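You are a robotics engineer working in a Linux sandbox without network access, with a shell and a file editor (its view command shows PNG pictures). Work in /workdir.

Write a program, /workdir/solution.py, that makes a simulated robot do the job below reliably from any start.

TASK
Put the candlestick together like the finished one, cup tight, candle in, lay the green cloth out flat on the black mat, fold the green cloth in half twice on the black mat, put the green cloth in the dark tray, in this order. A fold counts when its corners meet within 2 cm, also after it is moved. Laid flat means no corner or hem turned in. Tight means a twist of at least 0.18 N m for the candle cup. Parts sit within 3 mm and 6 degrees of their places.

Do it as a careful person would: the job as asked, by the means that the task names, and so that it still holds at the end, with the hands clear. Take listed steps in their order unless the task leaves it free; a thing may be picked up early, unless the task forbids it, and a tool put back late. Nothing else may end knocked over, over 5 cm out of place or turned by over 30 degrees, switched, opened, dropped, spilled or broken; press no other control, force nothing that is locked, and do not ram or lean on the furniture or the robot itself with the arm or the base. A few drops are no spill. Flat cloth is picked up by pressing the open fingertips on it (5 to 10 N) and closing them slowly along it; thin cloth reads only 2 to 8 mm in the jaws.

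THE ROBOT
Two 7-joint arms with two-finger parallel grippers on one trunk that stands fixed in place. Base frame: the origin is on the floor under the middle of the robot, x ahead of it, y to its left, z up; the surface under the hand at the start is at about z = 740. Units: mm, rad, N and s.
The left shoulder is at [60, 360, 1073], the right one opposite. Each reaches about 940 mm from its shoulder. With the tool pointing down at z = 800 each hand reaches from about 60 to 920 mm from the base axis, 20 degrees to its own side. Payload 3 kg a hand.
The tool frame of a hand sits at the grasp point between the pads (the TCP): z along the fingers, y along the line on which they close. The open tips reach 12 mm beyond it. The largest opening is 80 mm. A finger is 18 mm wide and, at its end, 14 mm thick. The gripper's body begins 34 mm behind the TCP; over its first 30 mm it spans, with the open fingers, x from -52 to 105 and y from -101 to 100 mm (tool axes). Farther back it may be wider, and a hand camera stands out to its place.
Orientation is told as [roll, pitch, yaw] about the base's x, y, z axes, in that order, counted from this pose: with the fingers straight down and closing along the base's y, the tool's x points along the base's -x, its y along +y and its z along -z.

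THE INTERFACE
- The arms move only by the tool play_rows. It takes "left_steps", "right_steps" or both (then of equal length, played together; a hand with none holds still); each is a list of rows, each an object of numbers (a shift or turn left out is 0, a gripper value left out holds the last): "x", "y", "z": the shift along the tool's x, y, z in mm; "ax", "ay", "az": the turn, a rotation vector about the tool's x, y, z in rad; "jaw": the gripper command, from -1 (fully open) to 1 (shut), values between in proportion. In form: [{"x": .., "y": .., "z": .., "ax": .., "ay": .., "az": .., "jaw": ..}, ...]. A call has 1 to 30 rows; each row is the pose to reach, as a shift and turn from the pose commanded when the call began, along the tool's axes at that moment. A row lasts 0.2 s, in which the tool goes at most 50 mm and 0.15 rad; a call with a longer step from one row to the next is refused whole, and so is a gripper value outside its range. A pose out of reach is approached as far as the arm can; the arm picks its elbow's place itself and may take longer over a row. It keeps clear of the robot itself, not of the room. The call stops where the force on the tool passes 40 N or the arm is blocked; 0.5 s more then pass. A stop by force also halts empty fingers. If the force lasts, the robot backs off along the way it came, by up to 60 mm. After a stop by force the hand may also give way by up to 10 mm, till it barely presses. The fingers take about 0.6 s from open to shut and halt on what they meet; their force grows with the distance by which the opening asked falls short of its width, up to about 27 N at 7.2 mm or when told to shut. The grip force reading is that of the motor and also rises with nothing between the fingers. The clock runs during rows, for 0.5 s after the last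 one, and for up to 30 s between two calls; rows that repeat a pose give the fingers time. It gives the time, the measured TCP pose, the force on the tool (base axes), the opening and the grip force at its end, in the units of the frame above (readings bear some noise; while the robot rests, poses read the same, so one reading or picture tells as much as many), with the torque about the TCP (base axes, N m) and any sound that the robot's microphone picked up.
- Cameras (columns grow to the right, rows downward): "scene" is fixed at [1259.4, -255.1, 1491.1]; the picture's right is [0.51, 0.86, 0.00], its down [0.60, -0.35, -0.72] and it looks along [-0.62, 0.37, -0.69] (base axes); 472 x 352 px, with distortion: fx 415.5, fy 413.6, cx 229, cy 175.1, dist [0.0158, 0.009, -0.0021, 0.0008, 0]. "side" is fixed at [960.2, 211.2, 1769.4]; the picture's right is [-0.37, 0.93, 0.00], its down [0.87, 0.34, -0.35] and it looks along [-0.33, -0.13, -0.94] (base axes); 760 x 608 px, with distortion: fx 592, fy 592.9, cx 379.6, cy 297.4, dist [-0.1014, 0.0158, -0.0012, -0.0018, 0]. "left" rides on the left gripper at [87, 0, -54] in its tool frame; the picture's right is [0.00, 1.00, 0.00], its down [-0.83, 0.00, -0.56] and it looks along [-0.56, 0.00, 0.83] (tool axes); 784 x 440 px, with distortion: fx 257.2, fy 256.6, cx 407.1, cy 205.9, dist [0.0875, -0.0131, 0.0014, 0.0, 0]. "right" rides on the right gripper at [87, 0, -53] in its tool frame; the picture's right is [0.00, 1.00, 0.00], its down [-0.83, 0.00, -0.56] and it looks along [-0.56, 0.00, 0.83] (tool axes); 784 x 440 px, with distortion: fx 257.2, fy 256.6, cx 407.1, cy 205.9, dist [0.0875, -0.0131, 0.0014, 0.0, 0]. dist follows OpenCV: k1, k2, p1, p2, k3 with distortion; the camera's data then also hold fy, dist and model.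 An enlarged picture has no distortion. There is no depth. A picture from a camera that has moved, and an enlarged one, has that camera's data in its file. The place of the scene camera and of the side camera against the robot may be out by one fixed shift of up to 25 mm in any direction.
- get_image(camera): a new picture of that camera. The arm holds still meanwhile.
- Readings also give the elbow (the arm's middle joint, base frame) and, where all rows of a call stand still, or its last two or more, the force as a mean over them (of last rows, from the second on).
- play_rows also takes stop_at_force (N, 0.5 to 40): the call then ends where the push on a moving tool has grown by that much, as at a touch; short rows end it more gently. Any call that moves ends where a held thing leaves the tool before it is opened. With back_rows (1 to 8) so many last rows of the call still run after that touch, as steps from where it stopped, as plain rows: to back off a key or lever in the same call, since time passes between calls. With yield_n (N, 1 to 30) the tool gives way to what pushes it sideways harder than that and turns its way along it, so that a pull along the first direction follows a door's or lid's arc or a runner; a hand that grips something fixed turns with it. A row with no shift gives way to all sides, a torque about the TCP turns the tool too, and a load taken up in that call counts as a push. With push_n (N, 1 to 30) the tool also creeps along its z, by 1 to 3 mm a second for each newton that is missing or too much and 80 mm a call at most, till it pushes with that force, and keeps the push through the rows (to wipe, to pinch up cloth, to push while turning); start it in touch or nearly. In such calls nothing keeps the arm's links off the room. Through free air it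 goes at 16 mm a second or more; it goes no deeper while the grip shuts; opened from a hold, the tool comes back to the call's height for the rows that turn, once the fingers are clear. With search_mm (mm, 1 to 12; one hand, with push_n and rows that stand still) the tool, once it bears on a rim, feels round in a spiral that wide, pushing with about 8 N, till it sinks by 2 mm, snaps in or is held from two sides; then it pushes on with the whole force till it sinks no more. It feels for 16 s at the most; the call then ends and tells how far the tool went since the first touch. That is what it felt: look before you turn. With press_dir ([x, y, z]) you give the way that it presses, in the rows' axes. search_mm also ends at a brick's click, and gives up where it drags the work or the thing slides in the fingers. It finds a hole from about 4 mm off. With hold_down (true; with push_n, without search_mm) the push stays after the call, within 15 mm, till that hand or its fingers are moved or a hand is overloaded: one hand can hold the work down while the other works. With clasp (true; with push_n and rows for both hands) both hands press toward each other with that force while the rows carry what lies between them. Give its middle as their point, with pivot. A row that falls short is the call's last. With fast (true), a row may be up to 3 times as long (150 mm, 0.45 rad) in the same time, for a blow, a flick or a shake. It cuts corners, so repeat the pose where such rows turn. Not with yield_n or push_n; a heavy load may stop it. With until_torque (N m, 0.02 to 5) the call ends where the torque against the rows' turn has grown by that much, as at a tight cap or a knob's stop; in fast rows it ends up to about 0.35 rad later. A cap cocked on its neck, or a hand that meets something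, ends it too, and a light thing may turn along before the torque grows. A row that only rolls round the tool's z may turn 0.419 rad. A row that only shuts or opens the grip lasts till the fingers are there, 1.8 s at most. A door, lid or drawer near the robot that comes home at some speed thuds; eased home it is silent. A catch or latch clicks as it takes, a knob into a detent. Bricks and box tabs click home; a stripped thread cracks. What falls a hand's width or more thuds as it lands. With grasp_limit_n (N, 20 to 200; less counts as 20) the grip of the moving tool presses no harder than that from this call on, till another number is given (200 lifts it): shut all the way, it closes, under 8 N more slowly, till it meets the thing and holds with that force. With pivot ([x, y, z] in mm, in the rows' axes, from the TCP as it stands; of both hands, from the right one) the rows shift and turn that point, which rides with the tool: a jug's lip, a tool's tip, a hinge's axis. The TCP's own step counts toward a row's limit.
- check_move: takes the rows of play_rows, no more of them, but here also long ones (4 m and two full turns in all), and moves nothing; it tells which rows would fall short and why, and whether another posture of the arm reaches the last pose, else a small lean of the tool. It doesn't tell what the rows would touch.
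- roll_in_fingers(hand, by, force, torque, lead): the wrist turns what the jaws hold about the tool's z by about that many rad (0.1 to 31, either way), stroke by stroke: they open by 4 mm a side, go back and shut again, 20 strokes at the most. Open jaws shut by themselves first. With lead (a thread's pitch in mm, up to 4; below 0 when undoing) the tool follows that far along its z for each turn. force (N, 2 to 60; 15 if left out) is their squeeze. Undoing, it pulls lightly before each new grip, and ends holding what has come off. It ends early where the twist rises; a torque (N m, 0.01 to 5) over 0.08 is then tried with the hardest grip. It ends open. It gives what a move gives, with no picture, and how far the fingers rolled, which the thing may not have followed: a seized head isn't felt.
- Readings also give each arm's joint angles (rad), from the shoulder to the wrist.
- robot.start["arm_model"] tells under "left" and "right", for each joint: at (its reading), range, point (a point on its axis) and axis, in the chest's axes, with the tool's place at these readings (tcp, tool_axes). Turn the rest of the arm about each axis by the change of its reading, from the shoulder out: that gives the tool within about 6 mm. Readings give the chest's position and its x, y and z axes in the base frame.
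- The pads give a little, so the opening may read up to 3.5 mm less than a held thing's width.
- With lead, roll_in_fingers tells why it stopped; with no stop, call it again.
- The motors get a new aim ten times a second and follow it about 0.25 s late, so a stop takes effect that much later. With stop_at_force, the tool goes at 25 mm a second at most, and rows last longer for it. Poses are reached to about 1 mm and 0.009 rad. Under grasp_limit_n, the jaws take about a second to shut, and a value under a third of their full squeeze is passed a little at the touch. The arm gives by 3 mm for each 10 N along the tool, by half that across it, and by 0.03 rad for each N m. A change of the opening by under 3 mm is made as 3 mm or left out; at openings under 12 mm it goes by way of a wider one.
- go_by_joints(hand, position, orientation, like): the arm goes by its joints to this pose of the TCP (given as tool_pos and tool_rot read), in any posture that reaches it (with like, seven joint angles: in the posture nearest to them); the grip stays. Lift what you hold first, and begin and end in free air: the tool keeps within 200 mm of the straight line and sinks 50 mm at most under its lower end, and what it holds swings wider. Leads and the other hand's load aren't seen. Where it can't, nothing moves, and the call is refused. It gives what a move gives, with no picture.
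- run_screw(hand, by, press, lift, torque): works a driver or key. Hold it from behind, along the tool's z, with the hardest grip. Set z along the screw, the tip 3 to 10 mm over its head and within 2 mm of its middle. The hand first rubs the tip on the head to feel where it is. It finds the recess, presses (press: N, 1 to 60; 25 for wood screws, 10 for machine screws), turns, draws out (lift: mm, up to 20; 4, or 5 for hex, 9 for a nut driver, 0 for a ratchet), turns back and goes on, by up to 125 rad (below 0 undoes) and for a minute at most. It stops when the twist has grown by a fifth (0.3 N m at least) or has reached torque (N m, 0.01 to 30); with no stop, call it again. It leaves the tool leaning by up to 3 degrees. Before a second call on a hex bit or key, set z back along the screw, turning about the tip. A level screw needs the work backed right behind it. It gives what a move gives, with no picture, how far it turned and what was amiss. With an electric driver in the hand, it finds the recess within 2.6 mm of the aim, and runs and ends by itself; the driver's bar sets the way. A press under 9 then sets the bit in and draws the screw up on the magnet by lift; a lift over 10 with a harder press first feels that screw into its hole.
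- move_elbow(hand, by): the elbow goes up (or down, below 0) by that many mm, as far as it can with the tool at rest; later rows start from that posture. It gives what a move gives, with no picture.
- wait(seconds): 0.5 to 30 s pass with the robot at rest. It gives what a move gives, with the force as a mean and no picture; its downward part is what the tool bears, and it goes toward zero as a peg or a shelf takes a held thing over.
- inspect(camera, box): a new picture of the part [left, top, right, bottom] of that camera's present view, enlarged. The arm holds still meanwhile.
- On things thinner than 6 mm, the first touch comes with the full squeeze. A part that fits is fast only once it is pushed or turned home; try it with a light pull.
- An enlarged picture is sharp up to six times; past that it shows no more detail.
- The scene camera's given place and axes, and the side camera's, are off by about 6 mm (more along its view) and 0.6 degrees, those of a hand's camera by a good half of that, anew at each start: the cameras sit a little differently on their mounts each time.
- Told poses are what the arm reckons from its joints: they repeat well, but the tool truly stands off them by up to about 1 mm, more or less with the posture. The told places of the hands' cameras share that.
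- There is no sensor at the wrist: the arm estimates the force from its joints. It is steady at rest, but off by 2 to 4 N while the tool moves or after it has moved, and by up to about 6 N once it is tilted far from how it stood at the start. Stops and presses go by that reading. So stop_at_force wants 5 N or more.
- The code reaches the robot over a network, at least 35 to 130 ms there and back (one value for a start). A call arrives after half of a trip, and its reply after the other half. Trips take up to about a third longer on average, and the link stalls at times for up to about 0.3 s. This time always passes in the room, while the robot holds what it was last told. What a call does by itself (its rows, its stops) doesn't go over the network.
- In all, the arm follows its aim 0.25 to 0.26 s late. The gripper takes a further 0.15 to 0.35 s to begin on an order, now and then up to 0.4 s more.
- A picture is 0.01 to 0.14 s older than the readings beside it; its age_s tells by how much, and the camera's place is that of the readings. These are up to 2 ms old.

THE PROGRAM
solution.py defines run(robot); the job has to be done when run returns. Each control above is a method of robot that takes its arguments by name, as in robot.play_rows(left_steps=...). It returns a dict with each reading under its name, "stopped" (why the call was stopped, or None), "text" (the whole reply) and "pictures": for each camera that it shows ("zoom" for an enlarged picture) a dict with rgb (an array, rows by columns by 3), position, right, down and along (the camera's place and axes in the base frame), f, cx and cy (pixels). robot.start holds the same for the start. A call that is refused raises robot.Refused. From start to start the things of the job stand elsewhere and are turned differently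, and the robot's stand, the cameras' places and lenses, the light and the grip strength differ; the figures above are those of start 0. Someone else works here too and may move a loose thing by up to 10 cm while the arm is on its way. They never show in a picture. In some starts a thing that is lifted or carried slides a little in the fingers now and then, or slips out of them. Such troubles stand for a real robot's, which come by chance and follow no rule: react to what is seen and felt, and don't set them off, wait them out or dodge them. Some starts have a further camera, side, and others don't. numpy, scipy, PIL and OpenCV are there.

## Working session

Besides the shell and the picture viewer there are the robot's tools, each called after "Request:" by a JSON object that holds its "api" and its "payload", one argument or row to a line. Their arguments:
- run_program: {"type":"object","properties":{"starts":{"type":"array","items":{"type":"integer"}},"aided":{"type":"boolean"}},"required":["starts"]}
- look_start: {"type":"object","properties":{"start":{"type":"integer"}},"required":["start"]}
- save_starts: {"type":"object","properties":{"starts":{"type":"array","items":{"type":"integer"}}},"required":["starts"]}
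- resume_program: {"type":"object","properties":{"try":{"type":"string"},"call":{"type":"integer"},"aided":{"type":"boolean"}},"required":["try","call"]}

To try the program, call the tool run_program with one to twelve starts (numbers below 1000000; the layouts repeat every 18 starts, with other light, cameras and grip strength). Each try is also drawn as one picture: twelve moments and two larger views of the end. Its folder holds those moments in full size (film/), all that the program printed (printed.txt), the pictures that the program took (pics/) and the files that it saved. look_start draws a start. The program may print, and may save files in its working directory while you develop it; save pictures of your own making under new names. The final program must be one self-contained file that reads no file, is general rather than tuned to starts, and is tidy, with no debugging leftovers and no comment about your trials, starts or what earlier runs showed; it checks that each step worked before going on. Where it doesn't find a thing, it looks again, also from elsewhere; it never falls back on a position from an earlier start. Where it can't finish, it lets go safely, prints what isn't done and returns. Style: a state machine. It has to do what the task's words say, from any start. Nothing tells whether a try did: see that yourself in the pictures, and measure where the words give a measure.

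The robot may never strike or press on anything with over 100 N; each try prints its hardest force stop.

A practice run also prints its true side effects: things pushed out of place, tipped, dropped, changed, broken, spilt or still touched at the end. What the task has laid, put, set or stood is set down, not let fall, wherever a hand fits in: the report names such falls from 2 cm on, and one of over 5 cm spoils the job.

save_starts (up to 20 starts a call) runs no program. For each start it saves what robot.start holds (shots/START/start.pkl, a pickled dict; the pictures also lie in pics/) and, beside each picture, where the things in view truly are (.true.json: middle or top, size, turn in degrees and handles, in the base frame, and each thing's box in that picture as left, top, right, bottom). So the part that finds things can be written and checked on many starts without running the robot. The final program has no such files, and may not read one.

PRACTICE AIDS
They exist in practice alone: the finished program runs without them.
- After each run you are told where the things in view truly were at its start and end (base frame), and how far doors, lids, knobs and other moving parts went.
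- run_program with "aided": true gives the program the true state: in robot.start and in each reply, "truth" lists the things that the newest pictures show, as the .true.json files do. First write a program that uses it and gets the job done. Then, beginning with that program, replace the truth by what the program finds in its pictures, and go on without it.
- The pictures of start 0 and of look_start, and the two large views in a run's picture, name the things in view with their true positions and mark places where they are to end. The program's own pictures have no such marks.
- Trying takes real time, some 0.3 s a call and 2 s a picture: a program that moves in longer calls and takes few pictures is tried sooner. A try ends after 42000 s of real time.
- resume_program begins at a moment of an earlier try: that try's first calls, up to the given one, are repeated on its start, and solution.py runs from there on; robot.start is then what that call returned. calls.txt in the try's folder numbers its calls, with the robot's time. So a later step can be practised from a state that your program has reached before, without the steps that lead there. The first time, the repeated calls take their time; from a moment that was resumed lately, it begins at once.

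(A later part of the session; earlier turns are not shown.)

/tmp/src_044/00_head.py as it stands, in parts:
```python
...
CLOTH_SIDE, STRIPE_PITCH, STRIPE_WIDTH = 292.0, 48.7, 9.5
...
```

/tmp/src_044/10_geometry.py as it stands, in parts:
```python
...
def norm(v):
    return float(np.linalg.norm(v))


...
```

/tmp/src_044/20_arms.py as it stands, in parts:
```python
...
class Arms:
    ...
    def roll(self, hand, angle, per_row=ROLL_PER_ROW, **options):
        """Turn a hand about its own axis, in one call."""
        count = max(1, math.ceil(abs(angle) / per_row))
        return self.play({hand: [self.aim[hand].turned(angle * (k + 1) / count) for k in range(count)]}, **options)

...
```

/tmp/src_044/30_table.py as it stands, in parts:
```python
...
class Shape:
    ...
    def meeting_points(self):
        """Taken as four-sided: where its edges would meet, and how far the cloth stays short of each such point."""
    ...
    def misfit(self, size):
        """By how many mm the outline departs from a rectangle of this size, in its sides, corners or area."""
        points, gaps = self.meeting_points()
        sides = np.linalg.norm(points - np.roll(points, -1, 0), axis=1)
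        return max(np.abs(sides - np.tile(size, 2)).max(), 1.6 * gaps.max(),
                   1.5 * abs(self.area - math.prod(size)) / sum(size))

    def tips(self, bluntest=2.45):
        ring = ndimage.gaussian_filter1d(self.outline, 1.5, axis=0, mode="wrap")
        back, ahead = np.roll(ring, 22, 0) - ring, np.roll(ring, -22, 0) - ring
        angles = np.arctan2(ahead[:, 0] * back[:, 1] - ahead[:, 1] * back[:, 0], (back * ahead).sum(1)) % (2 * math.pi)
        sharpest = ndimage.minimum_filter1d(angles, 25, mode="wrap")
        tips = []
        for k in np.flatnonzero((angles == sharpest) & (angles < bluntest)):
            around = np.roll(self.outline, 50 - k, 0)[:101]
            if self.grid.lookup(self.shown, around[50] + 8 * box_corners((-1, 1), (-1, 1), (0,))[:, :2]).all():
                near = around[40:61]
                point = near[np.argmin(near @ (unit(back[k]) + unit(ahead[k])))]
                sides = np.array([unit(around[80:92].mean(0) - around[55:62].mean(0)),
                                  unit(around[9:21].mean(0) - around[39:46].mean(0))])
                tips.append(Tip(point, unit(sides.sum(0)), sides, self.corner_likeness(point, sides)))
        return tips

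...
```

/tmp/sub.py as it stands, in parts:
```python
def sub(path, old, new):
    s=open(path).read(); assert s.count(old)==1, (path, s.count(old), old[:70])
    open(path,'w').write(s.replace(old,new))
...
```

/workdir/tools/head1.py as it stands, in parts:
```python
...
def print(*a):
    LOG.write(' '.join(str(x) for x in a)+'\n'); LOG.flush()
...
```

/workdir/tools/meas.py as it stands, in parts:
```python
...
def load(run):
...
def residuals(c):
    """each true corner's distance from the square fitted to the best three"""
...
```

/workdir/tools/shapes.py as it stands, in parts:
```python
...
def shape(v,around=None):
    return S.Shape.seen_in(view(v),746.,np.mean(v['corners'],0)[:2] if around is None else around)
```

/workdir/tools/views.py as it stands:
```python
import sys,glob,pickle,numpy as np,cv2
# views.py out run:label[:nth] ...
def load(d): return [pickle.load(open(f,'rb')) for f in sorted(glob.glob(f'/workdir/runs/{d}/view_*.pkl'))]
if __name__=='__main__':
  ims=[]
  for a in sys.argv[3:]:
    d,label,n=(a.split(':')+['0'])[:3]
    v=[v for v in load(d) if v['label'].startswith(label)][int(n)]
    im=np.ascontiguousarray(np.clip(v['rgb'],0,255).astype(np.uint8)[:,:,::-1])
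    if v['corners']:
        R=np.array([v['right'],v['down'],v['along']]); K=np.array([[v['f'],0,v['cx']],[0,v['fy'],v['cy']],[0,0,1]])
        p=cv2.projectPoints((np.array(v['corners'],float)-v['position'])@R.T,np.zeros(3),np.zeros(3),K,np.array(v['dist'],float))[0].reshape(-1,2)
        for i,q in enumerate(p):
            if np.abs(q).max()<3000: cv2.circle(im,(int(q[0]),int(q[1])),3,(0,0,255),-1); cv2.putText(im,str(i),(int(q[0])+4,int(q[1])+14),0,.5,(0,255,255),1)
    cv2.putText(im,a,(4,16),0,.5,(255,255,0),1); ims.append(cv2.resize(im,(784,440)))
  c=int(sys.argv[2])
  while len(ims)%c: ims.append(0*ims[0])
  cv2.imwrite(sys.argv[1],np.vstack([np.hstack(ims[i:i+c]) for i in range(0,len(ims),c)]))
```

```bash
cd /workdir && cat dev/cloth4.py dev/cloth5.py dev/dbg.py dev/stick1.py dev/lib.py; cat tools/build.py; sed -n 255,275p src/70_cloth.py
```

```text
import json
_cams={}; _n=[0]
def peek(spy,b,label,point,size=260.,cam='scene'):
    lens=View(spy.start['pictures'][cam],cam); px=lens.project(np.array(point,float)+size/2*box_corners((-1,1),(-1,1),(-.7,.7)))
    lo,hi=px.min(0),px.max(0); sz=lens.size*np.clip(np.max((hi-lo)/lens.size),1/6,.95); c=np.clip((lo+hi-sz)/2,0,lens.size-sz)
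    im=np.ascontiguousarray(spy.inspect(camera=cam,box=[int(v) for v in np.r_[c,c+sz]])['pictures']['zoom']['rgb'][:,:,::-1])
    _n[0]+=1; cv2.putText(im,label,(4,45),0,0.8,(0,255,255),2); cv2.imwrite(f'snap_{_n[0]:03d}.png',im)
    log('PEEK',json.dumps(dict(n=_n[0],label=label,shot=_shots[0],hands={h:[*b.arms.pose(h).point.round(1),b.arms.width(h)] for h in HANDS},corners=spy.truth.get('green cloth',{}).get('own_corners'))))
def cloth_job(robot,vary,budget,peek_in=('fold_first','fold_second','stow'),extra=lambda *a:None):
    k=which(robot); spy,job=watched(robot); b=job.bench; w=job.cloth; attempt=job.attempt; now=['']; passes=[0]
    def survey():
        quick_survey(b); b.cruise('right',Pose((700,b.mat.centre[1]-260,1060),0.3)); b.arms.look('right')
        clear_foot(b,spy,np.array(spy.truth['candlestick foot']['centre'][:2])); job.steps_done=1
        return State.JUDGE_OPEN_CLOTH
    extra(spy,job); job.survey=survey; b.check_tray=lambda:None; job.TIME_LIMIT=9999.
    for n in ('carry','close_on'):
        def g(*a,f=getattr(w,n),n=n,**kw):
            r=f(*a,**kw)
            if now[0] in peek_in:
                p=np.mean([b.arms.aim[h].point for h in a[0]],0); low=p[2]<830
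                peek(spy,b,now[0][-3:]+' '+n,p-([40,0,20] if low else [0,0,70]),260.+60*(len(a[0])>1))
            return r
        setattr(w,n,g)
    def again(state):
        now[0]=state.name.lower()
        if state in(State.SURVEY,State.UNFOLD): log('V',json.dumps(vary(job,k,passes[0]))); passes[0]+=1
        new=attempt(state); rt=_time.time()-_T0
        if new is State.END and job.steps_done==4:
            log('JOB DONE',spy.clock); job.near_misses=0; new=State.UNFOLD
        if new is State.SPREAD and rt>budget or new is State.UNFOLD and rt>budget-900: return State.END
        return new
    job.attempt=again; job.let_go=lambda:None; job.steps_done=1
    try: job.run()
    except Exception: log(_tb.format_exc()); print(_tb.format_exc()[-300:])
def vary(job,k,n):
    w=job.cloth; w.FOLD_OPENING,w.FOLD_INSET=[(46.,26.),(50.,26.),(44.,8.)][(k+n)%3]; job.SLACK=(12.,20.,30.)
    return dict(opening=w.FOLD_OPENING,inset=w.FOLD_INSET)
def run(robot): cloth_job(robot,vary,4400)
import pickle
def keep(spy,view,label):
    _n[0]+=1; c=spy.truth.get('green cloth',{}).get('own_corners')
    pickle.dump(dict(rgb=view.rgb,position=view.position,right=view.axes[:,0],down=view.axes[:,1],along=view.axes[:,2],f=view.focal[0],fy=view.focal[1],cx=view.middle[0],cy=view.middle[1],dist=view.dist,hidden=view.hidden,corners=c,label=label,shot=_shots[0],n=spy.n),open(f'view_{_n[0]:03d}.pkl','wb'))
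    log('KEEP',json.dumps(dict(k=_n[0],label=label,shot=_shots[0],corners=c)))
def low_views(spy,job):
    b=job.bench; a=b.arms; z=b.mat_z; nr,fr,fl,nl=job.shape.corners(); b.park('left')
    poses=[(Pose(at((nr+fr)/2+[-15,-15],z+45),math.pi/2,(0,.42)),[at(nr+[-25,0],z-5),at(fr+[20,0],z+25)],'side'),
           (Pose(at(nr+[5,5],z+45),math.pi/4,.42*way(math.pi/4)),at(nr+[12,12],z)+34*box_corners((-1,1),(-1,1),(0,.5)),'corner'),
           (Pose(at((nr+nl)/2+[-15,-15],z+45),0.,(.42,0)),[at(nr+[0,-25],z-5),at(nl+[0,20],z+25)],'front')]
    b.cruise('right',b.aloft('right',poses[0][0].point,poses[0][0].yaw),width=80.); a.move('right',poses[0][0].moved(UP*80))
    for p,pts,label in poses: a.move('right',p); keep(spy,a.zoom('right',np.array(pts)),label)
    b.park('right')
def vary(job,k,n):
    w=job.cloth; w.ARCH_HEIGHT,w.ARCH_OPENING=[(60.,42.),(54.,36.),(54.,46.)][(k+n)%3]; job.SLACK=(12.,20.,30.)
    return dict(h=w.ARCH_HEIGHT,opening=w.ARCH_OPENING)
def instrument(spy,job):
    w=job.cloth; b=job.bench; nip=w.nip; stow=w.stow; go=w.go_to; seen=w.seen_from
    def nip2(*a): keep(spy,b.arms.look('right'),'astride'); nip(*a); keep(spy,b.arms.look('right'),f"shut {b.arms.width('left')} {b.arms.width('right')}")
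    def stow2(s):
        if not job.stowed: low_views(spy,job)
        stow(s)
    def go2(g):
        if list(g)==['left'] and b.arms.aim['right'].point[2]<900: keep(spy,b.arms.look('right'),'strip front')
        go(g)
    def seen2(hand,middle,size=None):
        s=seen(hand,middle,size)
        if s and (job.folds or s.area>.9*292**2): keep(spy,s.view,f'top {job.folds} {int(job.stowed)}')
        return s
    w.nip=nip2; w.stow=stow2; w.go_to=go2; w.seen_from=seen2
def run(robot): cloth_job(robot,vary,4400,peek_in=(),extra=instrument)
_shots=[0]
def top_picture(spy,view,shape,label,z):
    t=spy.truth.get('green cloth',{}); L=CLOTH_SIDE
    log(label,'area',round(shape.area/L/L,2),'truth',t.get('own_corners'),t.get('lies_open')); r=Rectangle.around(shape.outline); log('RECT',_shots[0]+1,spy.n,r.centre,r.size,round(r.yaw,2),round(shape.area/r.size.prod(),3),'top',t.get('top_z'))
    im=np.ascontiguousarray(view.sample(at(shape.grid.xy,z)))
    px=lambda p:tuple(int(q) for q in (np.asarray(p)[:2]-shape.grid.low)[::-1])
    tips=shape.tips()
    for p in tips: cv2.circle(im,px(p.point),7,(255,0,0))
    for p in t.get('own_corners',[]): cv2.drawMarker(im,px(p),(255,0,255),cv2.MARKER_TILTED_CROSS,7)
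    im=np.ascontiguousarray(im[::-1,::-1][110:-110,110:-110])
    for p in tips:
        if p.likeness>0.4: u,v=px(p.point); cv2.putText(im,f'{p.likeness*10:.0f}',(549-u+6,549-v+6),0,0.6,(255,255,0),2)
    cv2.putText(im,f"{label} {shape.area/L/L:.2f} {t.get('lies_open')} #{spy.n}",(3,20),0,0.7,(255,255,0),2)
    _shots[0]+=1; cv2.imwrite(f'top_{_shots[0]:02d}.png',im[:,:,::-1])
def watch_cloth(spy):
    init=Shape.__init__
    def keep(self,view,z,*a): self.view=view; self.z=z; init(self,view,z,*a)
    Shape.__init__=keep
    def wrapm(name,after):
        f=getattr(ClothWork,name)
        def g(self,*a,**k):
            log('>',name,*[x for x in a if isinstance(x,(str,float))]); r=f(self,*a,**k); after(self,a,r); return r
        setattr(ClothWork,name,g)
    wrapm('look',lambda s,a,r: (top_picture(spy,r.view,r,getattr(s,'label',''),r.z),setattr(s,'label','again')))
    wrapm('pinch',lambda s,a,r: log('pinched',{h:(s.arms.width(h),g.pose.point[:2],g.inward,round(g.pose.yaw,1)) for h,g in a[0].items()}))
    wrapm('stretch',lambda s,a,r: log('span',round(r)))
    wrapm('close_on',lambda s,a,r: log('closed',{h:(s.arms.width(h),s.arms.reading[h+'_gripper_force']) for h in a[0]}))
def quick_survey(b):
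    a=b.arms
    views=[a.view(a.reading['pictures'][h],h) for h in HANDS]
    b.mat=find_mat(views,b.table_z); c=b.mat.centre
    b.park('left','right')
    for p in [b.overhead('left',c+[-15,20]),Pose(at(c+[-60,230],1060),-1.57)]:
        b.cruise('left',p); views.append(a.look('left'))
    b.park('left')
    for p in [Pose(at(c+[-130,-130],1060),0),Pose(at(c+[-20,-170],1060),1.57),b.overhead('right',c+[-15,-20])]:
        b.cruise('right',p); views.append(a.look('right'))
    b.mat,a.camera_error=fit_mat_and_cameras(views,b.mat,b.table_z)
    log('mat',b.mat,{h:np.r_[e[:3],e[3:]*1000] for h,e in a.camera_error.items()})
    b.note_tray(Rectangle(c+[-5,310],np.array([225.,225]),0)); b.top=b.grid.xy[...,0]>560
def clear_foot(b,spy,foot):
    a=b.arms; S=np.array([612.,b.mat.centre[1]-435]); y=0.3
    b.cruise('right',Pose(at(foot,1060),y),width=30); a.move('right',Pose(at(foot,866),y)); a.jaws(0,'right')
    a.move('right',Pose(at(foot,1000),y),Pose(at(S,1000),y),Pose(at(S,872),y),step=30); a.move('right',Pose(at(S,866),y),step=3); a.jaws(40,'right'); b.rise('right')
    b.standing['foot']=[(S,46,26),(S,4,141)]
def side_shot(spy,b,name,pts):
    a=b.arms; b.park('right'); p=np.mean(pts,0)
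    b.cruise('left',Pose(at(p+[-215,0],1060),-math.pi,(0.45,0)),width=80); a.move('left',Pose(at(p+[-125,0],810),-math.pi,(0.45,0)))
    v=a.zoom('left',np.r_[at(pts,740),at(pts,790)]); cv2.imwrite(f'side_{name}.png',v.rgb[:,:,::-1]); b.rise('left')
NAMES={'foot':'candlestick foot','ball':'brass ball','stem':'brass stem','collar':'brass collar','drip pan':'drip pan','cup':'candle cup','candle':'red candle'}
def watch_stick(spy,w):
    global locate,locate_any_way_up
    def wrapfit(inner):
        def spied(views,*a):
            r=inner(views,*a); w.last=r; return r
        return spied
    locate=wrapfit(locate); locate_any_way_up=wrapfit(locate_any_way_up)
    sight=w.sight
    def s2(part,reach,*a):
        g=w.stances[part].place
        try: return sight(part,reach,*a)
        finally:
            f,st=w.last; b=st.place; t=spy.truth.get(NAMES[part.name],{})
            log('SIGHT',spy.n,part.name,len(w.stack),f'z{w.hand.point[2]:.0f} yaw{w.hand.yaw:.2f} fit {f:.2f} at {b[0]:.2f} {b[1]:.2f} moved {b[0]-g[0]:.2f} {b[1]-g[1]:.2f} lean {st.tilt:.2f} {angle_of(st.lean):.2f} truth',t.get('centre'),t.get('tilt'),t.get('yaw'))
    w.sight=s2
    for n in ('pick','set_down','lower','true_up_camera','find','turn_cup'):
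        def g(*a,n=n,f=getattr(w,n),**k):
            log('>',n,getattr(a[0],'name','') if a else ''); r=f(*a,**k)
            log('<',n,f't={spy.clock}',(r.pose.point,round(r.pose.yaw,2),r.pose.lean,r.opening,'room',round(r.room,1),'right',round(norm(r.righting),2),'w',w.width) if n=='pick' else '',
                round(w.bottom(),1) if n=='lower' else '',(r,round(w.screwed,2),round(w.hand.point[2],1)) if n=='turn_cup' else '',
                ' '.join(f"{p.name}{s.place}"+(f'L{s.tilt:.2f},{angle_of(s.lean):.2f}' if s.tilt else '') for p,s in w.stances.items()) if n=='find' else ''); return r
        setattr(w,n,g)
def begin(spy,b,w):
    for p,st in b.survey().items(): w.note(p,st.place,st.lean)
    log('mat',b.mat,{h:np.r_[e[:3],e[3:]*1000] for h,e in b.arms.camera_error.items()}); log('table',b.table_z,b.tray,'t',spy.clock)
def do(w,steps,most=6):
    fails=0; lost=False
    while steps and fails<most:
        try:
            if lost: w.put_back(); w.find(); lost=False
            steps[0](); steps.pop(0)
        except Setback as e:
            fails+=1; log('SETBACK',e); print('SETBACK',e); lost=True
    return not steps
def all_steps(w): return [w.stand_foot]+[lambda p=p:w.thread(p) for p in (BALL,STEM,COLLAR,PAN)]+[w.set_on_cup,w.tighten_cup,w.put_in_candle]
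def side_look(b,w):
    p=w.stances[FOOT].place; b.cruise('right',Pose(at(p+[30,200],1060),-1.45),width=80); b.arms.zoom('right',at(p,740)+rings([(0,60),(260,30)],8)); b.arms.look('right')
import time as _time, sys as _sys, traceback as _tb
STARTS=[[546.9, 179.5, 1081.0], [503.3, 237.9, 984.0], [531.1, 264.3, 994.3], [599.8, 357.1, 1027.2], [628.7, 208.8, 1005.8], [649.5, 241.4, 1083.2], [544.0, 266.3, 1034.1], [646.2, 227.4, 1089.8], [591.4, 168.0, 984.3], [476.9, 203.0, 1015.7], [470.5, 206.8, 1028.1], [578.8, 224.2, 1091.5], [488.5, 215.4, 990.8], [652.1, 199.1, 1008.7], [555.9, 170.2, 1036.3], [479.8, 198.8, 1085.2], [625.7, 274.0, 1054.8], [611.1, 245.1, 990.0]]
def which(robot): return int(np.argmin(np.linalg.norm(np.array(STARTS)-robot.start['left_tool_pos'],axis=1)))
np.set_printoptions(suppress=True,precision=1,linewidth=200)
_T0=_time.time()
def log(*a):
    with open('log.txt','a') as f: print(*a,file=f)
class Spy:
    def __init__(s,robot):
        s.r=robot; s.start=robot.start; s.Refused=robot.Refused; s.n=0; s.truth={}; s.clock=0; s.note(robot.start)
    def note(s,r):
        if r.get('truth'): s.truth={t['name']:t for t in r['truth']}
    def __getattr__(s,name):
        f=getattr(s.r,name)
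        def g(**k):
            s.n+=1; r=f(**k); s.note(r); s.clock=r.get('clock',s.clock)
            opts={a:b for a,b in k.items() if not a.endswith('_steps')}
            line=f'  #{s.n} {name} {opts} t={s.clock} rt={_time.time()-_T0:.0f}'
            for h in HANDS:
                if h+'_steps' in k and h+'_tool_pos' in r: line+=f" |{h[0]} n{len(k[h+'_steps'])} {r[h+'_tool_pos']} {r[h+'_tool_rot']} F{r[h+'_ft_force']} T{r[h+'_torque']} w{r[h+'_width']} g{r[h+'_gripper_force']}"
            extra=[l for l in r['text'].split('\n') if l and not l.startswith(('clock','left_','right_','chest','left joints','right joints'))]
            if name not in('get_image','inspect') and extra: line+=' >> '+' / '.join(extra)[:400]
            log(line); return r
        return g
def resumed(robot):
    spy=Spy(robot)
    if not all(h in robot.start.get('pictures',{}) for h in HANDS):
        pics={h:spy.get_image(camera=h)['pictures'][h] for h in HANDS}
        spy.start=dict(robot.start,pictures=pics)
    return spy
import sys,glob
parts=sorted(glob.glob('/workdir/src/*.py'))+[f'/workdir/dev/{a}.py' for a in sys.argv[1:]]
s=''.join(open(p).read().rstrip('\n')+'\n\n\n' for p in parts).rstrip('\n')+'\n'
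compile(s,'solution.py','exec')
open('/workdir/solution.py','w').write(s); print(len(s.split('\n')),'lines')

import symtable,builtins
_src=open('/workdir/solution.py').read(); _t=symtable.symtable(_src,'s','exec')
_top={s.get_name() for s in _t.get_symbols() if s.is_assigned() or s.is_imported() or s.is_namespace()}|set(dir(builtins))
def _walk(t):
    for s in t.get_symbols():
        if s.is_referenced() and s.is_global() and s.get_name() not in _top: print('UNDEFINED',s.get_name(),'in',t.get_name())
    for c in t.get_children(): _walk(c)
_walk(_t)
if 'run' not in _top: print('NO run')
                if self.can_reach(grips, lines[:1]):
                    return grips, chosen
                asked += 1
                if asked > 10:
                    break
        return None, None

    def stretch(self, x, due, yaws):
        """Move the hands apart till the cloth between them is taut.  Tells the span that leaves it just slack."""
        arms = self.arms

        def span():
            return arms.pose("left").point[1] - arms.pose("right").point[1]

        before = span()
        for _ in range(2):
            stopped = arms.follow({hand: [pose] for hand, pose in self.line(x, 330.0, due + 78.0, yaws).items()},
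                                  step=5.0, stop_at_force=5.0)
            if not all(self.holds(hand) for hand in HANDS):
                raise Setback("the cloth slipped out of the fingers")
            if not stopped or span() > min(before + 8.0, due - 10.0):
```

```bash
cd /workdir && cat tools/shapes.py; cat tools/flat.py; cat tools/meas.py; ls runs | tail -40 | tr '\n' ' '; python tools/meas.py 045 2>/dev/null | grep -E "fold_(first|second)" | head -30
```

```text
import sys,glob,json,pickle,numpy as np,cv2,types,importlib.util,subprocess
sys.path.insert(0,'/workdir/tools')
from views import load
src=''.join(open(f).read() for f in sorted(glob.glob('/workdir/src/*.py')))
S=types.ModuleType('S'); sys.modules['S']=S; exec(compile(src,'S','exec'),S.__dict__)
def view(v):
    w=S.View(dict(v,dist=list(v['dist'])),'x'); w.hidden=v['hidden']; return w
def shape(v,around=None):
    return S.Shape.seen_in(view(v),746.,np.mean(v['corners'],0)[:2] if around is None else around)
import sys,glob,json,numpy as np,cv2
np.set_printoptions(suppress=True,precision=0,linewidth=220)
ims=[]
for run in sys.argv[1:]:
  for d in sorted(glob.glob(f'/workdir/runs/{run}_start*'),key=lambda d:int(d.split('start')[-1])):
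    for l in open(d+'/log.txt'):
        if l.startswith('MEAS'):
            m=json.loads(l[5:])
            if m['folds']==0 and m['corners'] and m['area']>.93*292**2 and m['label']!='smooth':
                c=np.array(m['corners']); P=np.array(m['pts']); o=[int(np.argmin(np.linalg.norm(c[:,:2]-p,axis=1))) for p in P]
                print(d[-2:],f"#{m['shot']:2d}",f"{m['label']:6s}",'z',c[o,2]-742,'in',np.linalg.norm(c[o,:2]-P,axis=1),'m',round(m['misfit']),np.array(m['sides']),np.array(m['gaps']),round(m['area']/292**2,3),m['open'])
                im=cv2.imread(f"{d}/top_{m['shot']:02d}.png")[30:410,30:410]; im=cv2.resize(im,(240,240),interpolation=cv2.INTER_AREA); cv2.putText(im,f"{d[-2:]}#{m['shot']} m{m['misfit']:.0f}",(40,120),0,.6,(0,0,255),2); ims.append(im)
while len(ims)%8: ims.append(0*ims[0])
cv2.imwrite('/workdir/view/a.png',np.vstack([np.hstack(ims[i:i+8]) for i in range(0,len(ims),8)]))
import sys,glob,json,itertools,numpy as np
np.set_printoptions(suppress=True,precision=0,linewidth=200)
def load(run):
    out={}
    for d in sorted(glob.glob(f'/workdir/runs/{run}_start*'),key=lambda d:int(d.split('start')[-1])):
        ev=[]
        for l in open(d+'/log.txt'):
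            if l.startswith('MEAS'): m=json.loads(l[5:]); m['dir']=d; ev.append(m)
            elif l.startswith('SETBACK'): ev.append(l.strip())
        out[int(d.split('start')[-1])]=ev
    return out
def D(c,n=3): return max(np.linalg.norm((a-b)[:n]) for a,b in itertools.combinations(c,2))
def pairs(c):
    o=np.argsort(c[:,1]); return c[o[0]]-c[o[1]],c[o[2]]-c[o[3]]
def brief(m):
    if isinstance(m,str): return '!'+m.split()[1][:6]+':'+m.split()[4][:5]
    c=np.array(m['corners'] or np.zeros((4,3))); l=m['label'][:2] if not m['label'].startswith('fold') else 'F'+str(m['folds'])
    if m['folds']==0:
        s=np.linalg.norm(c-np.roll(c,-1,0),axis=1).min()
        return f"{l}{(m['open'] or 0)*100:.0f}"+(f"(m{m['misfit']:.0f} s{s:.0f})" if (m['open'] or 0)>0.9 else '')
    if m['folds']==1: a,b=pairs(c); return f"[{l} m{m['misfit']:.0f} {np.linalg.norm(a):.0f},{np.linalg.norm(b):.0f}]"
    return f"<{l} m{m['misfit']:.0f} D{D(c,2):.0f}/{D(c):.0f}>"
if __name__=='__main__':
    for k,ev in load(sys.argv[1]).items():
        ev=[e for e in ev if not isinstance(e,str) or e.split()[1] in('spread','smooth','fold_first','fold_second','stow','unfold','put_cloth_down') or 'judge' in e]
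        if ev: print(k,' '.join(map(brief,ev)).replace(' un','\n     un'))
def residuals(c):
    """each true corner's distance from the square fitted to the best three"""
    I=np.array([[-1,-1],[1,-1],[1,1],[-1,1.]])*146; best=None
    for S in (I,I[::-1]):
        for drop in range(4):
            k=[i for i in range(4) if i!=drop]; a=S[k]-S[k].mean(0); b=c[k,:2]-c[k,:2].mean(0)
            th=np.arctan2((a[:,0]*b[:,1]-a[:,1]*b[:,0]).sum(),(a*b).sum()); R=np.array([[np.cos(th),-np.sin(th)],[np.sin(th),np.cos(th)]])
            r=np.linalg.norm((S-S[k].mean(0))@R.T+c[k,:2].mean(0)-c[:,:2],axis=1)
            if best is None or r[k].sum()<best[0]: best=(r[k].sum(),r)
    return best[1]
def by_place(m):
    """(corner number, residual, height, gap) for NR FR FL NL"""
    c=np.array(m['corners']); r=residuals(c); out=[]
    for p,g in zip(m['pts'],m['gaps']):
        i=int(np.argmin(np.linalg.norm(c[:,:2]-p,axis=1))); out.append((i,r[i],c[i,2]-742,g))
    return out
028_start35 029_start36 029_start37 029_start38 029_start39 029_start40 029_start41 029_start42 029_start43 029_start44 029_start45 029_start46 029_start47 030_start41 031_start41 032_start41 033_start41 034_start41 035_start41 036_start41 037_start41 038_start41 039_start41 040_start41 041_start41 042_start41 043_start41 044_start41 045_start48 045_start49 045_start50 045_start51 045_start52 045_start53 045_start54 045_start55 045_start56 045_start57 045_start58 045_start59 
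```

```bash
cd /workdir && ls runs/021_start14 | head -20; grep -nE "SETBACK|^< find|^> pick|^< pick" runs/021_start14/log.txt | tail -30 | cut -c1-260
```

```text
calls.txt
film
film.png
log.txt
pics
printed.txt
solution.py
203:< find t=197.0    cup[ 824.  -272.2] candle[ 907.8 -226.7] foot[ 604.5 -392.5] drip pan[ 660.  -337.5]L3.14,0.00
205:> pick drip pan
206:SETBACK thread_part there is no room to grasp the drip pan 
226:< find t=222.0    cup[ 824.2 -272. ] candle[ 907.7 -226.8] foot[ 604.5 -392.5] drip pan[ 659.9 -337.9]L3.14,0.00
228:> pick drip pan
229:SETBACK thread_part there is no room to grasp the drip pan 
249:< find t=246.2    cup[ 824.  -272.2] candle[ 907.5 -226.5] foot[ 604.3 -392.5] drip pan[ 659.8 -337.7]L3.14,0.00
251:> pick drip pan
252:SETBACK thread_part there is no room to grasp the drip pan 
272:< find t=268.9    cup[ 824.  -271.8] candle[ 908.  -226.5] foot[ 604.5 -392.3] drip pan[ 659.9 -337.6]L3.14,0.00
274:> pick drip pan
275:SETBACK thread_part there is no room to grasp the drip pan 
295:< find t=292.3    cup[ 823.8 -272. ] candle[ 907.5 -226.7] foot[ 604.3 -392.2] drip pan[ 659.7 -337.5]L3.14,0.00
297:> pick drip pan
298:SETBACK thread_part there is no room to grasp the drip pan 
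318:< find t=316.2    cup[ 824.  -271.5] candle[ 907.3 -226. ] foot[ 604.5 -392.2] drip pan[ 659.8 -337.2]L3.14,0.00
320:> pick drip pan
321:SETBACK thread_part there is no room to grasp the drip pan 
341:< find t=339.1    cup[ 823.7 -271.8] candle[ 907.5 -226.3] foot[ 604.3 -392.2] drip pan[ 659.8 -337.4]L3.14,0.00
343:> pick drip pan
344:SETBACK thread_part there is no room to grasp the drip pan 
364:< find t=361.8    cup[ 823.5 -271.5] candle[ 907.3 -226.2] foot[ 604.2 -392.2] drip pan[ 659.5 -337.2]L3.14,0.00
366:> pick drip pan
367:SETBACK thread_part there is no room to grasp the drip pan 
387:< find t=384.3    cup[ 823.3 -271.7] candle[ 907.3 -226. ] foot[ 604. -392.] drip pan[ 659.5 -337.2]L3.14,0.00
389:> pick drip pan
390:SETBACK thread_part there is no room to grasp the drip pan 
410:< find t=406.9    cup[ 823.7 -271.7] candle[ 907.5 -226.2] foot[ 604.2 -392. ] drip pan[ 659.5 -337.1]L3.14,0.00
412:> pick drip pan
413:SETBACK thread_part there is no room to grasp the drip pan 
```

```bash
cd /workdir && ls runs/021_start14/pics/*.png | sort -t/ -k4 -n | tail -8; ls runs/021_start14/film; grep -nE "SETBACK|^< |^> " runs/021_start14/log.txt | head -50 | cut -c1-200; python - <<'E'
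import sys,json,numpy as np
sys.path.insert(0,'tools')
from meas import load
for k,ev in load('045').items():
    for m in ev:
        if not isinstance(m,str) and m['label'].startswith('fold') and m['misfit']<25:
            P=np.array(m['pts']); print(k,m['label'],m['misfit'],'x',P[:,0].min(),P[:,0].max(),'y',P[:,1].min(),P[:,1].max())
E
```

```text
runs/021_start14/pics/316_right.png
runs/021_start14/pics/318_right.png
runs/021_start14/pics/320_right.png
runs/021_start14/pics/329_right.png
runs/021_start14/pics/332_right.png
runs/021_start14/pics/334_right.png
runs/021_start14/pics/336_right.png
runs/021_start14/pics/338_right.png
00_0s.png
01_24s.png
02_47s.png
03_72s.png
04_97s.png
05_115s.png
06_150s.png
07_179s.png
08_228s.png
09_284s.png
10_339s.png
11_413s.png
35:> pick foot
48:< pick t=55.9 (array([ 771.3, -180.9,  862.7]), 1.5, array([0., 0.]), 26.0, 'room', 30.0, 'right', 0.0, 'w', 6.1)   
49:> set_down 
56:< set_down t=67.0    
57:> true_up_camera 
66:< true_up_camera t=72.0    
68:> pick ball
80:< pick t=83.0 (array([ 665.8, -151.2,  757.7]), -1.47, array([0., 0.]), 55.0, 'room', 30.0, 'right', 0.0, 'w', 35.1)   
81:> lower 
89:< lower t=91.1  93.1  
94:> pick stem
106:< pick t=103.9 (array([ 707.3, -269.6,  787.7]), -1.49, array([0., 0.]), 43.5, 'room', 24.8, 'right', 0.0, 'w', 23.0)   
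107:> lower 
118:< lower t=115.0  62.7  
123:> pick collar
136:< pick t=137.1 (array([ 907.2, -133.4,  757.4]), 2.95, array([ 0.8, -0.2]), 48.5, 'room', 16.2, 'right', 0.0, 'w', 27.6)   
137:> set_down 
144:< set_down t=146.1    
145:> pick collar
157:< pick t=156.3 (array([ 735.2, -180.2,  755.7]), 2.88, array([0., 0.]), 48.5, 'room', 30.0, 'right', 0.0, 'w', 28.1)   
158:> lower 
166:< lower t=164.5  103.9  
171:> pick drip pan
183:< pick t=177.4 (array([ 627. , -261.2,  756.7]), 2.62, array([0., 0.]), 72.5, 'room', 15.4, 'right', 0.0, 'w', 50.9)   
184:> lower 
186:SETBACK thread_part the drip pan slipped out of the fingers 
190:> find 
203:< find t=197.0    cup[ 824.  -272.2] candle[ 907.8 -226.7] foot[ 604.5 -392.5] drip pan[ 660.  -337.5]L3.14,0.00
205:> pick drip pan
206:SETBACK thread_part there is no room to grasp the drip pan 
210:> find 
226:< find t=222.0    cup[ 824.2 -272. ] candle[ 907.7 -226.8] foot[ 604.5 -392.5] drip pan[ 659.9 -337.9]L3.14,0.00
228:> pick drip pan
229:SETBACK thread_part there is no room to grasp the drip pan 
233:> find 
249:< find t=246.2    cup[ 824.  -272.2] candle[ 907.5 -226.5] foot[ 604.3 -392.5] drip pan[ 659.8 -337.7]L3.14,0.00
251:> pick drip pan
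252:SETBACK thread_part there is no room to grasp the drip pan 
256:> find 
272:< find t=268.9    cup[ 824.  -271.8] candle[ 908.  -226.5] foot[ 604.5 -392.3] drip pan[ 659.9 -337.6]L3.14,0.00
274:> pick drip pan
275:SETBACK thread_part there is no room to grasp the drip pan 
279:> find 
295:< find t=292.3    cup[ 823.8 -272. ] candle[ 907.5 -226.7] foot[ 604.3 -392.2] drip pan[ 659.7 -337.5]L3.14,0.00
297:> pick drip pan
298:SETBACK thread_part there is no room to grasp the drip pan 
302:> find 
318:< find t=316.2    cup[ 824.  -271.5] candle[ 907.3 -226. ] foot[ 604.5 -392.2] drip pan[ 659.8 -337.2]L3.14,0.00
320:> pick drip pan
321:SETBACK thread_part there is no room to grasp the drip pan 
48 fold_first 4.0 x 613.5 764.1 y -62.9 234.5
50 fold_first 11.0 x 611.1 755.0 y -68.2 235.0
50 fold_first 7.2 x 611.6 761.4 y -64.3 236.0
51 fold_first 12.5 x 615.1 762.4 y -71.7 236.7
51 fold_second 16.0 x 616.1 788.5 y 20.0 188.0
52 fold_first 6.3 x 610.3 767.3 y -64.0 241.4
52 fold_second 5.3 x 620.3 786.0 y 31.0 189.7
53 fold_first 7.8 x 611.0 760.0 y -62.8 240.9
53 fold_second 7.2 x 619.0 785.0 y 25.6 190.4
53 fold_first 6.1 x 610.1 760.8 y -64.6 235.2
53 fold_second 9.2 x 615.6 783.4 y 18.2 185.8
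54 fold_first 5.9 x 609.1 761.2 y -68.3 232.3
55 fold_first 6.3 x 609.8 759.3 y -69.3 230.9
55 fold_first 9.7 x 610.0 759.3 y -67.1 230.8
55 fold_second 7.4 x 620.1 787.5 y 19.0 184.7
56 fold_first 5.3 x 612.9 761.3 y -66.3 233.9
56 fold_second 4.7 x 618.2 792.0 y 15.7 183.1
56 fold_first 6.1 x 611.5 760.8 y -68.8 233.2
56 fold_second 21.9 x 621.0 788.7 y 5.4 178.4
57 fold_first 16.1 x 610.7 764.0 y 18.2 328.8
57 fold_second 19.5 x 601.1 764.3 y 52.6 224.7
58 fold_first 7.0 x 605.0 763.3 y -69.0 235.9
58 fold_second 6.8 x 616.0 785.7 y 22.7 186.6
59 fold_first 10.7 x 610.6 757.4 y -69.9 230.6
```

View /workdir/runs/021_start14/pics/336_right.png

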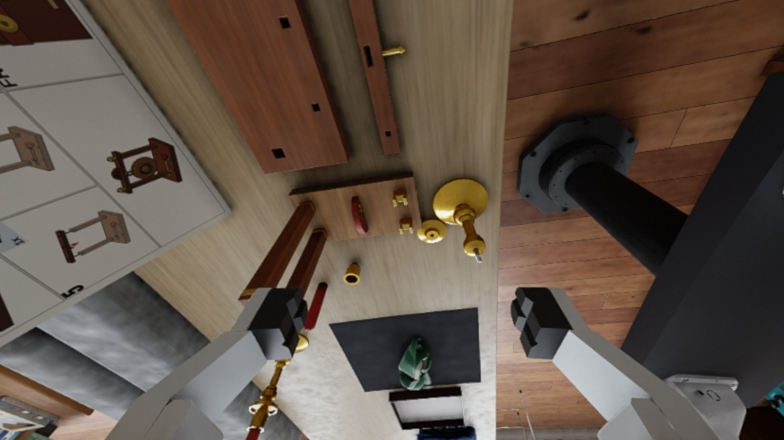

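```bash
cd /workdir && grep -n "def hand_skin" -A32 src/10_geometry.py; sed -n '/^class Pose/,/^def hand_skin/p' src/10_geometry.py | head -150
```

```text
274:def hand_skin(opening):
275-    """Points all over each solid of a hand."""
276-    return [filled(corners, 9.0) for corners in hand_solids(opening)]
277-
278-
279-def filled(corners, spacing):
280-    """Points all over a convex solid."""
281-    hull = ConvexHull(corners)
282-    points = [corners]
283-    for a, b, c in corners[hull.simplices]:
284-        count = math.ceil(max(norm(b - a), norm(c - a), norm(c - b)) / spacing)
285-        shares = np.array([(i, j) for i in range(count + 1) for j in range(count + 1 - i)]) / count
286-        points.append(a + shares @ np.array([b - a, c - a]))
287-    points = np.concatenate(points)
288-    return points[np.unique(np.round(points / (0.7 * spacing)), axis=0, return_index=True)[1]]
289-
290-
class Pose:
    """A tool pose: the TCP, the yaw (not wrapped) and the lean, a level vector toward which the fingers point."""

    def __init__(self, point, yaw=0.0, lean=(0.0, 0.0)):
        self.point = np.array(point, float)
        self.yaw = float(yaw)
        self.lean = np.array(lean, float)
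        self.axes = lean_turn(self.lean) @ Rotation.from_euler("z", self.yaw).as_matrix() @ FINGERS_DOWN

    @classmethod
    def from_axes(cls, point, axes, yaw_near):
        lean = unit(axes[:2, 2]) * math.atan2(norm(axes[:2, 2]), -axes[2, 2])
        upright = lean_turn(lean).T @ axes @ FINGERS_DOWN
        return cls(point, yaw_near + wrap(angle_of(upright[:2, 0]) - yaw_near), lean)

    def to(self, point):
        return Pose(point, self.yaw, self.lean)

    def moved(self, shift):
        return self.to(self.point + shift)

    def at_height(self, z):
        return self.to(at(self.point, z))

    def turned(self, angle):
        return Pose(self.point, self.yaw + angle, self.lean)

    def swung(self, angle):
        """Turned about the vertical, lean and all."""
        return Pose(self.point, self.yaw + angle, norm(self.lean) * way(angle_of(self.lean) + angle))

    def blend(self, other, share):
        pairs = ((self.point, other.point), (self.yaw, other.yaw), (self.lean, other.lean))
        return Pose(*(a + share * (b - a) for a, b in pairs))

    def angle_to(self, other):
        return abs(other.yaw - self.yaw) + norm(other.lean - self.lean)

    def place(self, points):
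        """Tool coordinates to base coordinates."""
        return self.point + np.asarray(points) @ self.axes.T


def heading(hand, point):
    return angle_of(np.asarray(point)[:2] - SHOULDER[hand][:2])


def wrist_of(hand, pose):
    along = pose.axes[:, 2]
    back = pose.point - WRIST_BACK * along
    home = SHOULDER[hand] - back
    return back + WRIST_ASIDE * unit(home - (home @ along) * along)


def reach_left(hand, pose):
    """How much farther the arm could stretch in this pose."""
    return ARM_SPAN - norm(wrist_of(hand, pose) - SHOULDER[hand])


def yaw_allowed(hand, pose):
    low, high = YAW_RANGE[hand]
    return low <= pose.yaw - heading(hand, pose.point) <= high


def drawn_in(hand, pose, spare=4.0):
    """The pose, moved level toward the shoulder as far as the reach demands."""
    inward = at(-3.0 * way(heading(hand, pose.point)), 0.0)
    nearer = (pose.moved(count * inward) for count in range(100))
    return next((pose for pose in nearer if reach_left(hand, pose) >= spare), pose)


def within_reach(hand, point, yaw, spare=8.0, most=0.7):
    """The pose at this point that leans outward no more than the reach demands, or None."""
    for tilt in np.arange(0.0, most + 1e-6, 0.025):
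        pose = Pose(point, yaw, tilt * way(heading(hand, point)))
        if reach_left(hand, pose) >= spare:
            return pose
    return None


class View:
    """A picture with the camera that took it."""

    def __init__(self, picture, camera):
        self.camera = camera
        self.rgb = np.ascontiguousarray(picture["rgb"], np.uint8)
        self.told_position = np.array(picture["position"], float)
        told = np.array([picture["right"], picture["down"], picture["along"]], float).T
        self.told_axes = Rotation.from_matrix(told).as_matrix()
        self.focal = np.array([picture["f"], picture.get("fy", picture["f"])], float)
        self.middle = np.array([picture["cx"], picture["cy"]], float)
        self.dist = np.array(picture.get("dist", np.zeros(5)), float)
        self.size = np.array(self.rgb.shape[1::-1])
        self.hidden = np.zeros(self.rgb.shape[:2], np.uint8)
        self.correct(np.zeros(6))

    def hsv(self):
        """Hue (degrees, red in the middle of -60 to 300), saturation and value of each pixel."""
        smooth = cv2.GaussianBlur(self.rgb.astype(np.float32) / 255, (0, 0), 0.8)
        hue, saturation, value = cv2.split(cv2.cvtColor(smooth, cv2.COLOR_RGB2HSV))
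        return (hue + 60) % 360 - 60, saturation, value

    def tint(self):
        """Green over red, blue over green and the green itself, each as a share of the table top's."""
        red, green, blue = cv2.split(cv2.GaussianBlur(self.rgb.astype(np.float32), (0, 0), 0.7) + 2.0)
        maps = green / red, blue / green, green
        wood = (np.abs(maps[0] - 0.86) < 0.1) & (np.abs(maps[1] - 0.76) < 0.14) & (red > 60)
        usual = [np.median(values[wood]) for values in maps] if wood.mean() > 0.05 else (0.86, 0.76, 120.0)
        return tuple(values / level for values, level in zip(maps, usual))

    def paint(self, mask, points, value=1):
        """Draw a convex solid into a mask of this picture."""
        pixels = self.project(points)
        pixels = pixels[pixels[:, 0] > -1e4]
        if len(pixels) > 2:
            cv2.fillConvexPoly(mask, cv2.convexHull(np.round(pixels * 16).astype(np.int32)), value, shift=4)
        return mask

    def correct(self, error):
        """Allow for the camera's seat on its mount: a shift and a turn, in the camera's axes."""
        self.position = self.told_position + self.told_axes @ error[:3]
        self.axes = self.told_axes @ Rotation.from_rotvec(error[3:]).as_matrix()
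        return self

    def project(self, points):
        """Pixels of points; those behind or far beside the camera land outside the picture."""
        local = (np.asarray(points, float) - self.position) @ self.axes
        depth = np.maximum(local[..., 2], 1e-3)
        x, y = local[..., 0] / depth, local[..., 1] / depth
        r2 = x * x + y * y
        k1, k2, p1, p2, k3 = self.dist
        gain = 1 + r2 * (k1 + r2 * (k2 + r2 * k3))
        bent = np.stack([x * gain + 2 * p1 * x * y + p2 * (r2 + 2 * x * x),
                         y * gain + p1 * (r2 + 2 * y * y) + 2 * p2 * x * y], -1)
        return np.where((r2 < 4.0)[..., None], bent * self.focal + self.middle, -1e4)

    def sees(self, points, border=2.0):
        """Which points lie in the picture and not behind a hand."""
        pixels = self.project(points)
        inside = np.all((pixels >= border) & (pixels <= self.size - 1 - border), -1)
        index = np.clip(pixels, 0, self.size - 1).astype(int)
        return inside & (self.hidden[index[..., 1], index[..., 0]] == 0)

    def on_plane(self, pixels, z):
        """Where the rays through these pixels meet the level plane at z."""
        flat = (np.asarray(pixels, float).reshape(-1, 1, 2) - self.middle) / self.focal
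        flat = cv2.undistortPoints(flat, np.eye(3), self.dist).reshape(-1, 2)
        rays = at(flat, 1.0) @ self.axes.T
```

```bash
cd /workdir && cp -r src /tmp/src_before_046 && python - <<'E'
exec(open('/workdir/tools/sub.py').read())
sub('src/30_table.py','''    def tips(self, bluntest=2.45):''','''    def corner_faults(self):
        """Taken as the open cloth: by about how many mm it is turned in at each corner, going by the hems' lengths,
        by how blunt the corner is and by its stripes."""
        corners, tips = np.array(self.corners()), self.tips()
        short = CLOTH_SIDE - np.linalg.norm(corners - np.roll(corners, -1, 0), axis=1)
        likeness = np.array([max((tip.likeness for tip in tips if norm(tip.point - corner) < 15.0), default=0.0)
                             for corner in corners])
        return np.max([short, np.roll(short, 1), 1.5 * self.meeting_points()[1], 24.0 * (1.0 - likeness)], 0)

    def tips(self, bluntest=2.45):''')
E
cat tools/views.py | head -20; cat > /tmp/t1.py <<'E'
exec(open('/workdir/tools/shapes.py').read())
from meas import residuals
np.set_printoptions(suppress=True,precision=0,linewidth=200)
for d in sorted(glob.glob('/workdir/runs/045_start*')):
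    for v in load(d):
        if v['label'].startswith('top 0') and v['corners']:
            s=shape(v); c=np.array(v['corners']); C=np.array(s.corners())
            if s.area<.94*292**2: continue
            o=[int(np.argmin(np.linalg.norm(c[:,:2]-p,axis=1))) for p in C]
            f=s.corner_faults()
            print(d[-2:],f"#{v['shot']:2d} m{s.misfit((292,292)):3.0f} area{(1-s.area/292**2)*400:4.0f}",'fault',f,'res',residuals(c)[o],'z',c[o,2]-742, 'OK' if max(f.max(),(1-s.area/292**2)*400)<=10 else '')
E
python /tmp/t1.py
```

```text
import sys,glob,pickle,numpy as np,cv2
# views.py out run:label[:nth] ...
def load(d): return [pickle.load(open(f,'rb')) for f in sorted(glob.glob(f'/workdir/runs/{d}/view_*.pkl'))]
if __name__=='__main__':
  ims=[]
  for a in sys.argv[3:]:
    d,label,n=(a.split(':')+['0'])[:3]
    v=[v for v in load(d) if v['label'].startswith(label)][int(n)]
    im=np.ascontiguousarray(np.clip(v['rgb'],0,255).astype(np.uint8)[:,:,::-1])
    if v['corners']:
        R=np.array([v['right'],v['down'],v['along']]); K=np.array([[v['f'],0,v['cx']],[0,v['fy'],v['cy']],[0,0,1]])
        p=cv2.projectPoints((np.array(v['corners'],float)-v['position'])@R.T,np.zeros(3),np.zeros(3),K,np.array(v['dist'],float))[0].reshape(-1,2)
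        for i,q in enumerate(p):
            if np.abs(q).max()<3000: cv2.circle(im,(int(q[0]),int(q[1])),3,(0,0,255),-1); cv2.putText(im,str(i),(int(q[0])+4,int(q[1])+14),0,.5,(0,255,255),1)
    cv2.putText(im,a,(4,16),0,.5,(255,255,0),1); ims.append(cv2.resize(im,(784,440)))
  c=int(sys.argv[2])
  while len(ims)%c: ims.append(0*ims[0])
  cv2.imwrite(sys.argv[1],np.vstack([np.hstack(ims[i:i+c]) for i in range(0,len(ims),c)]))
```

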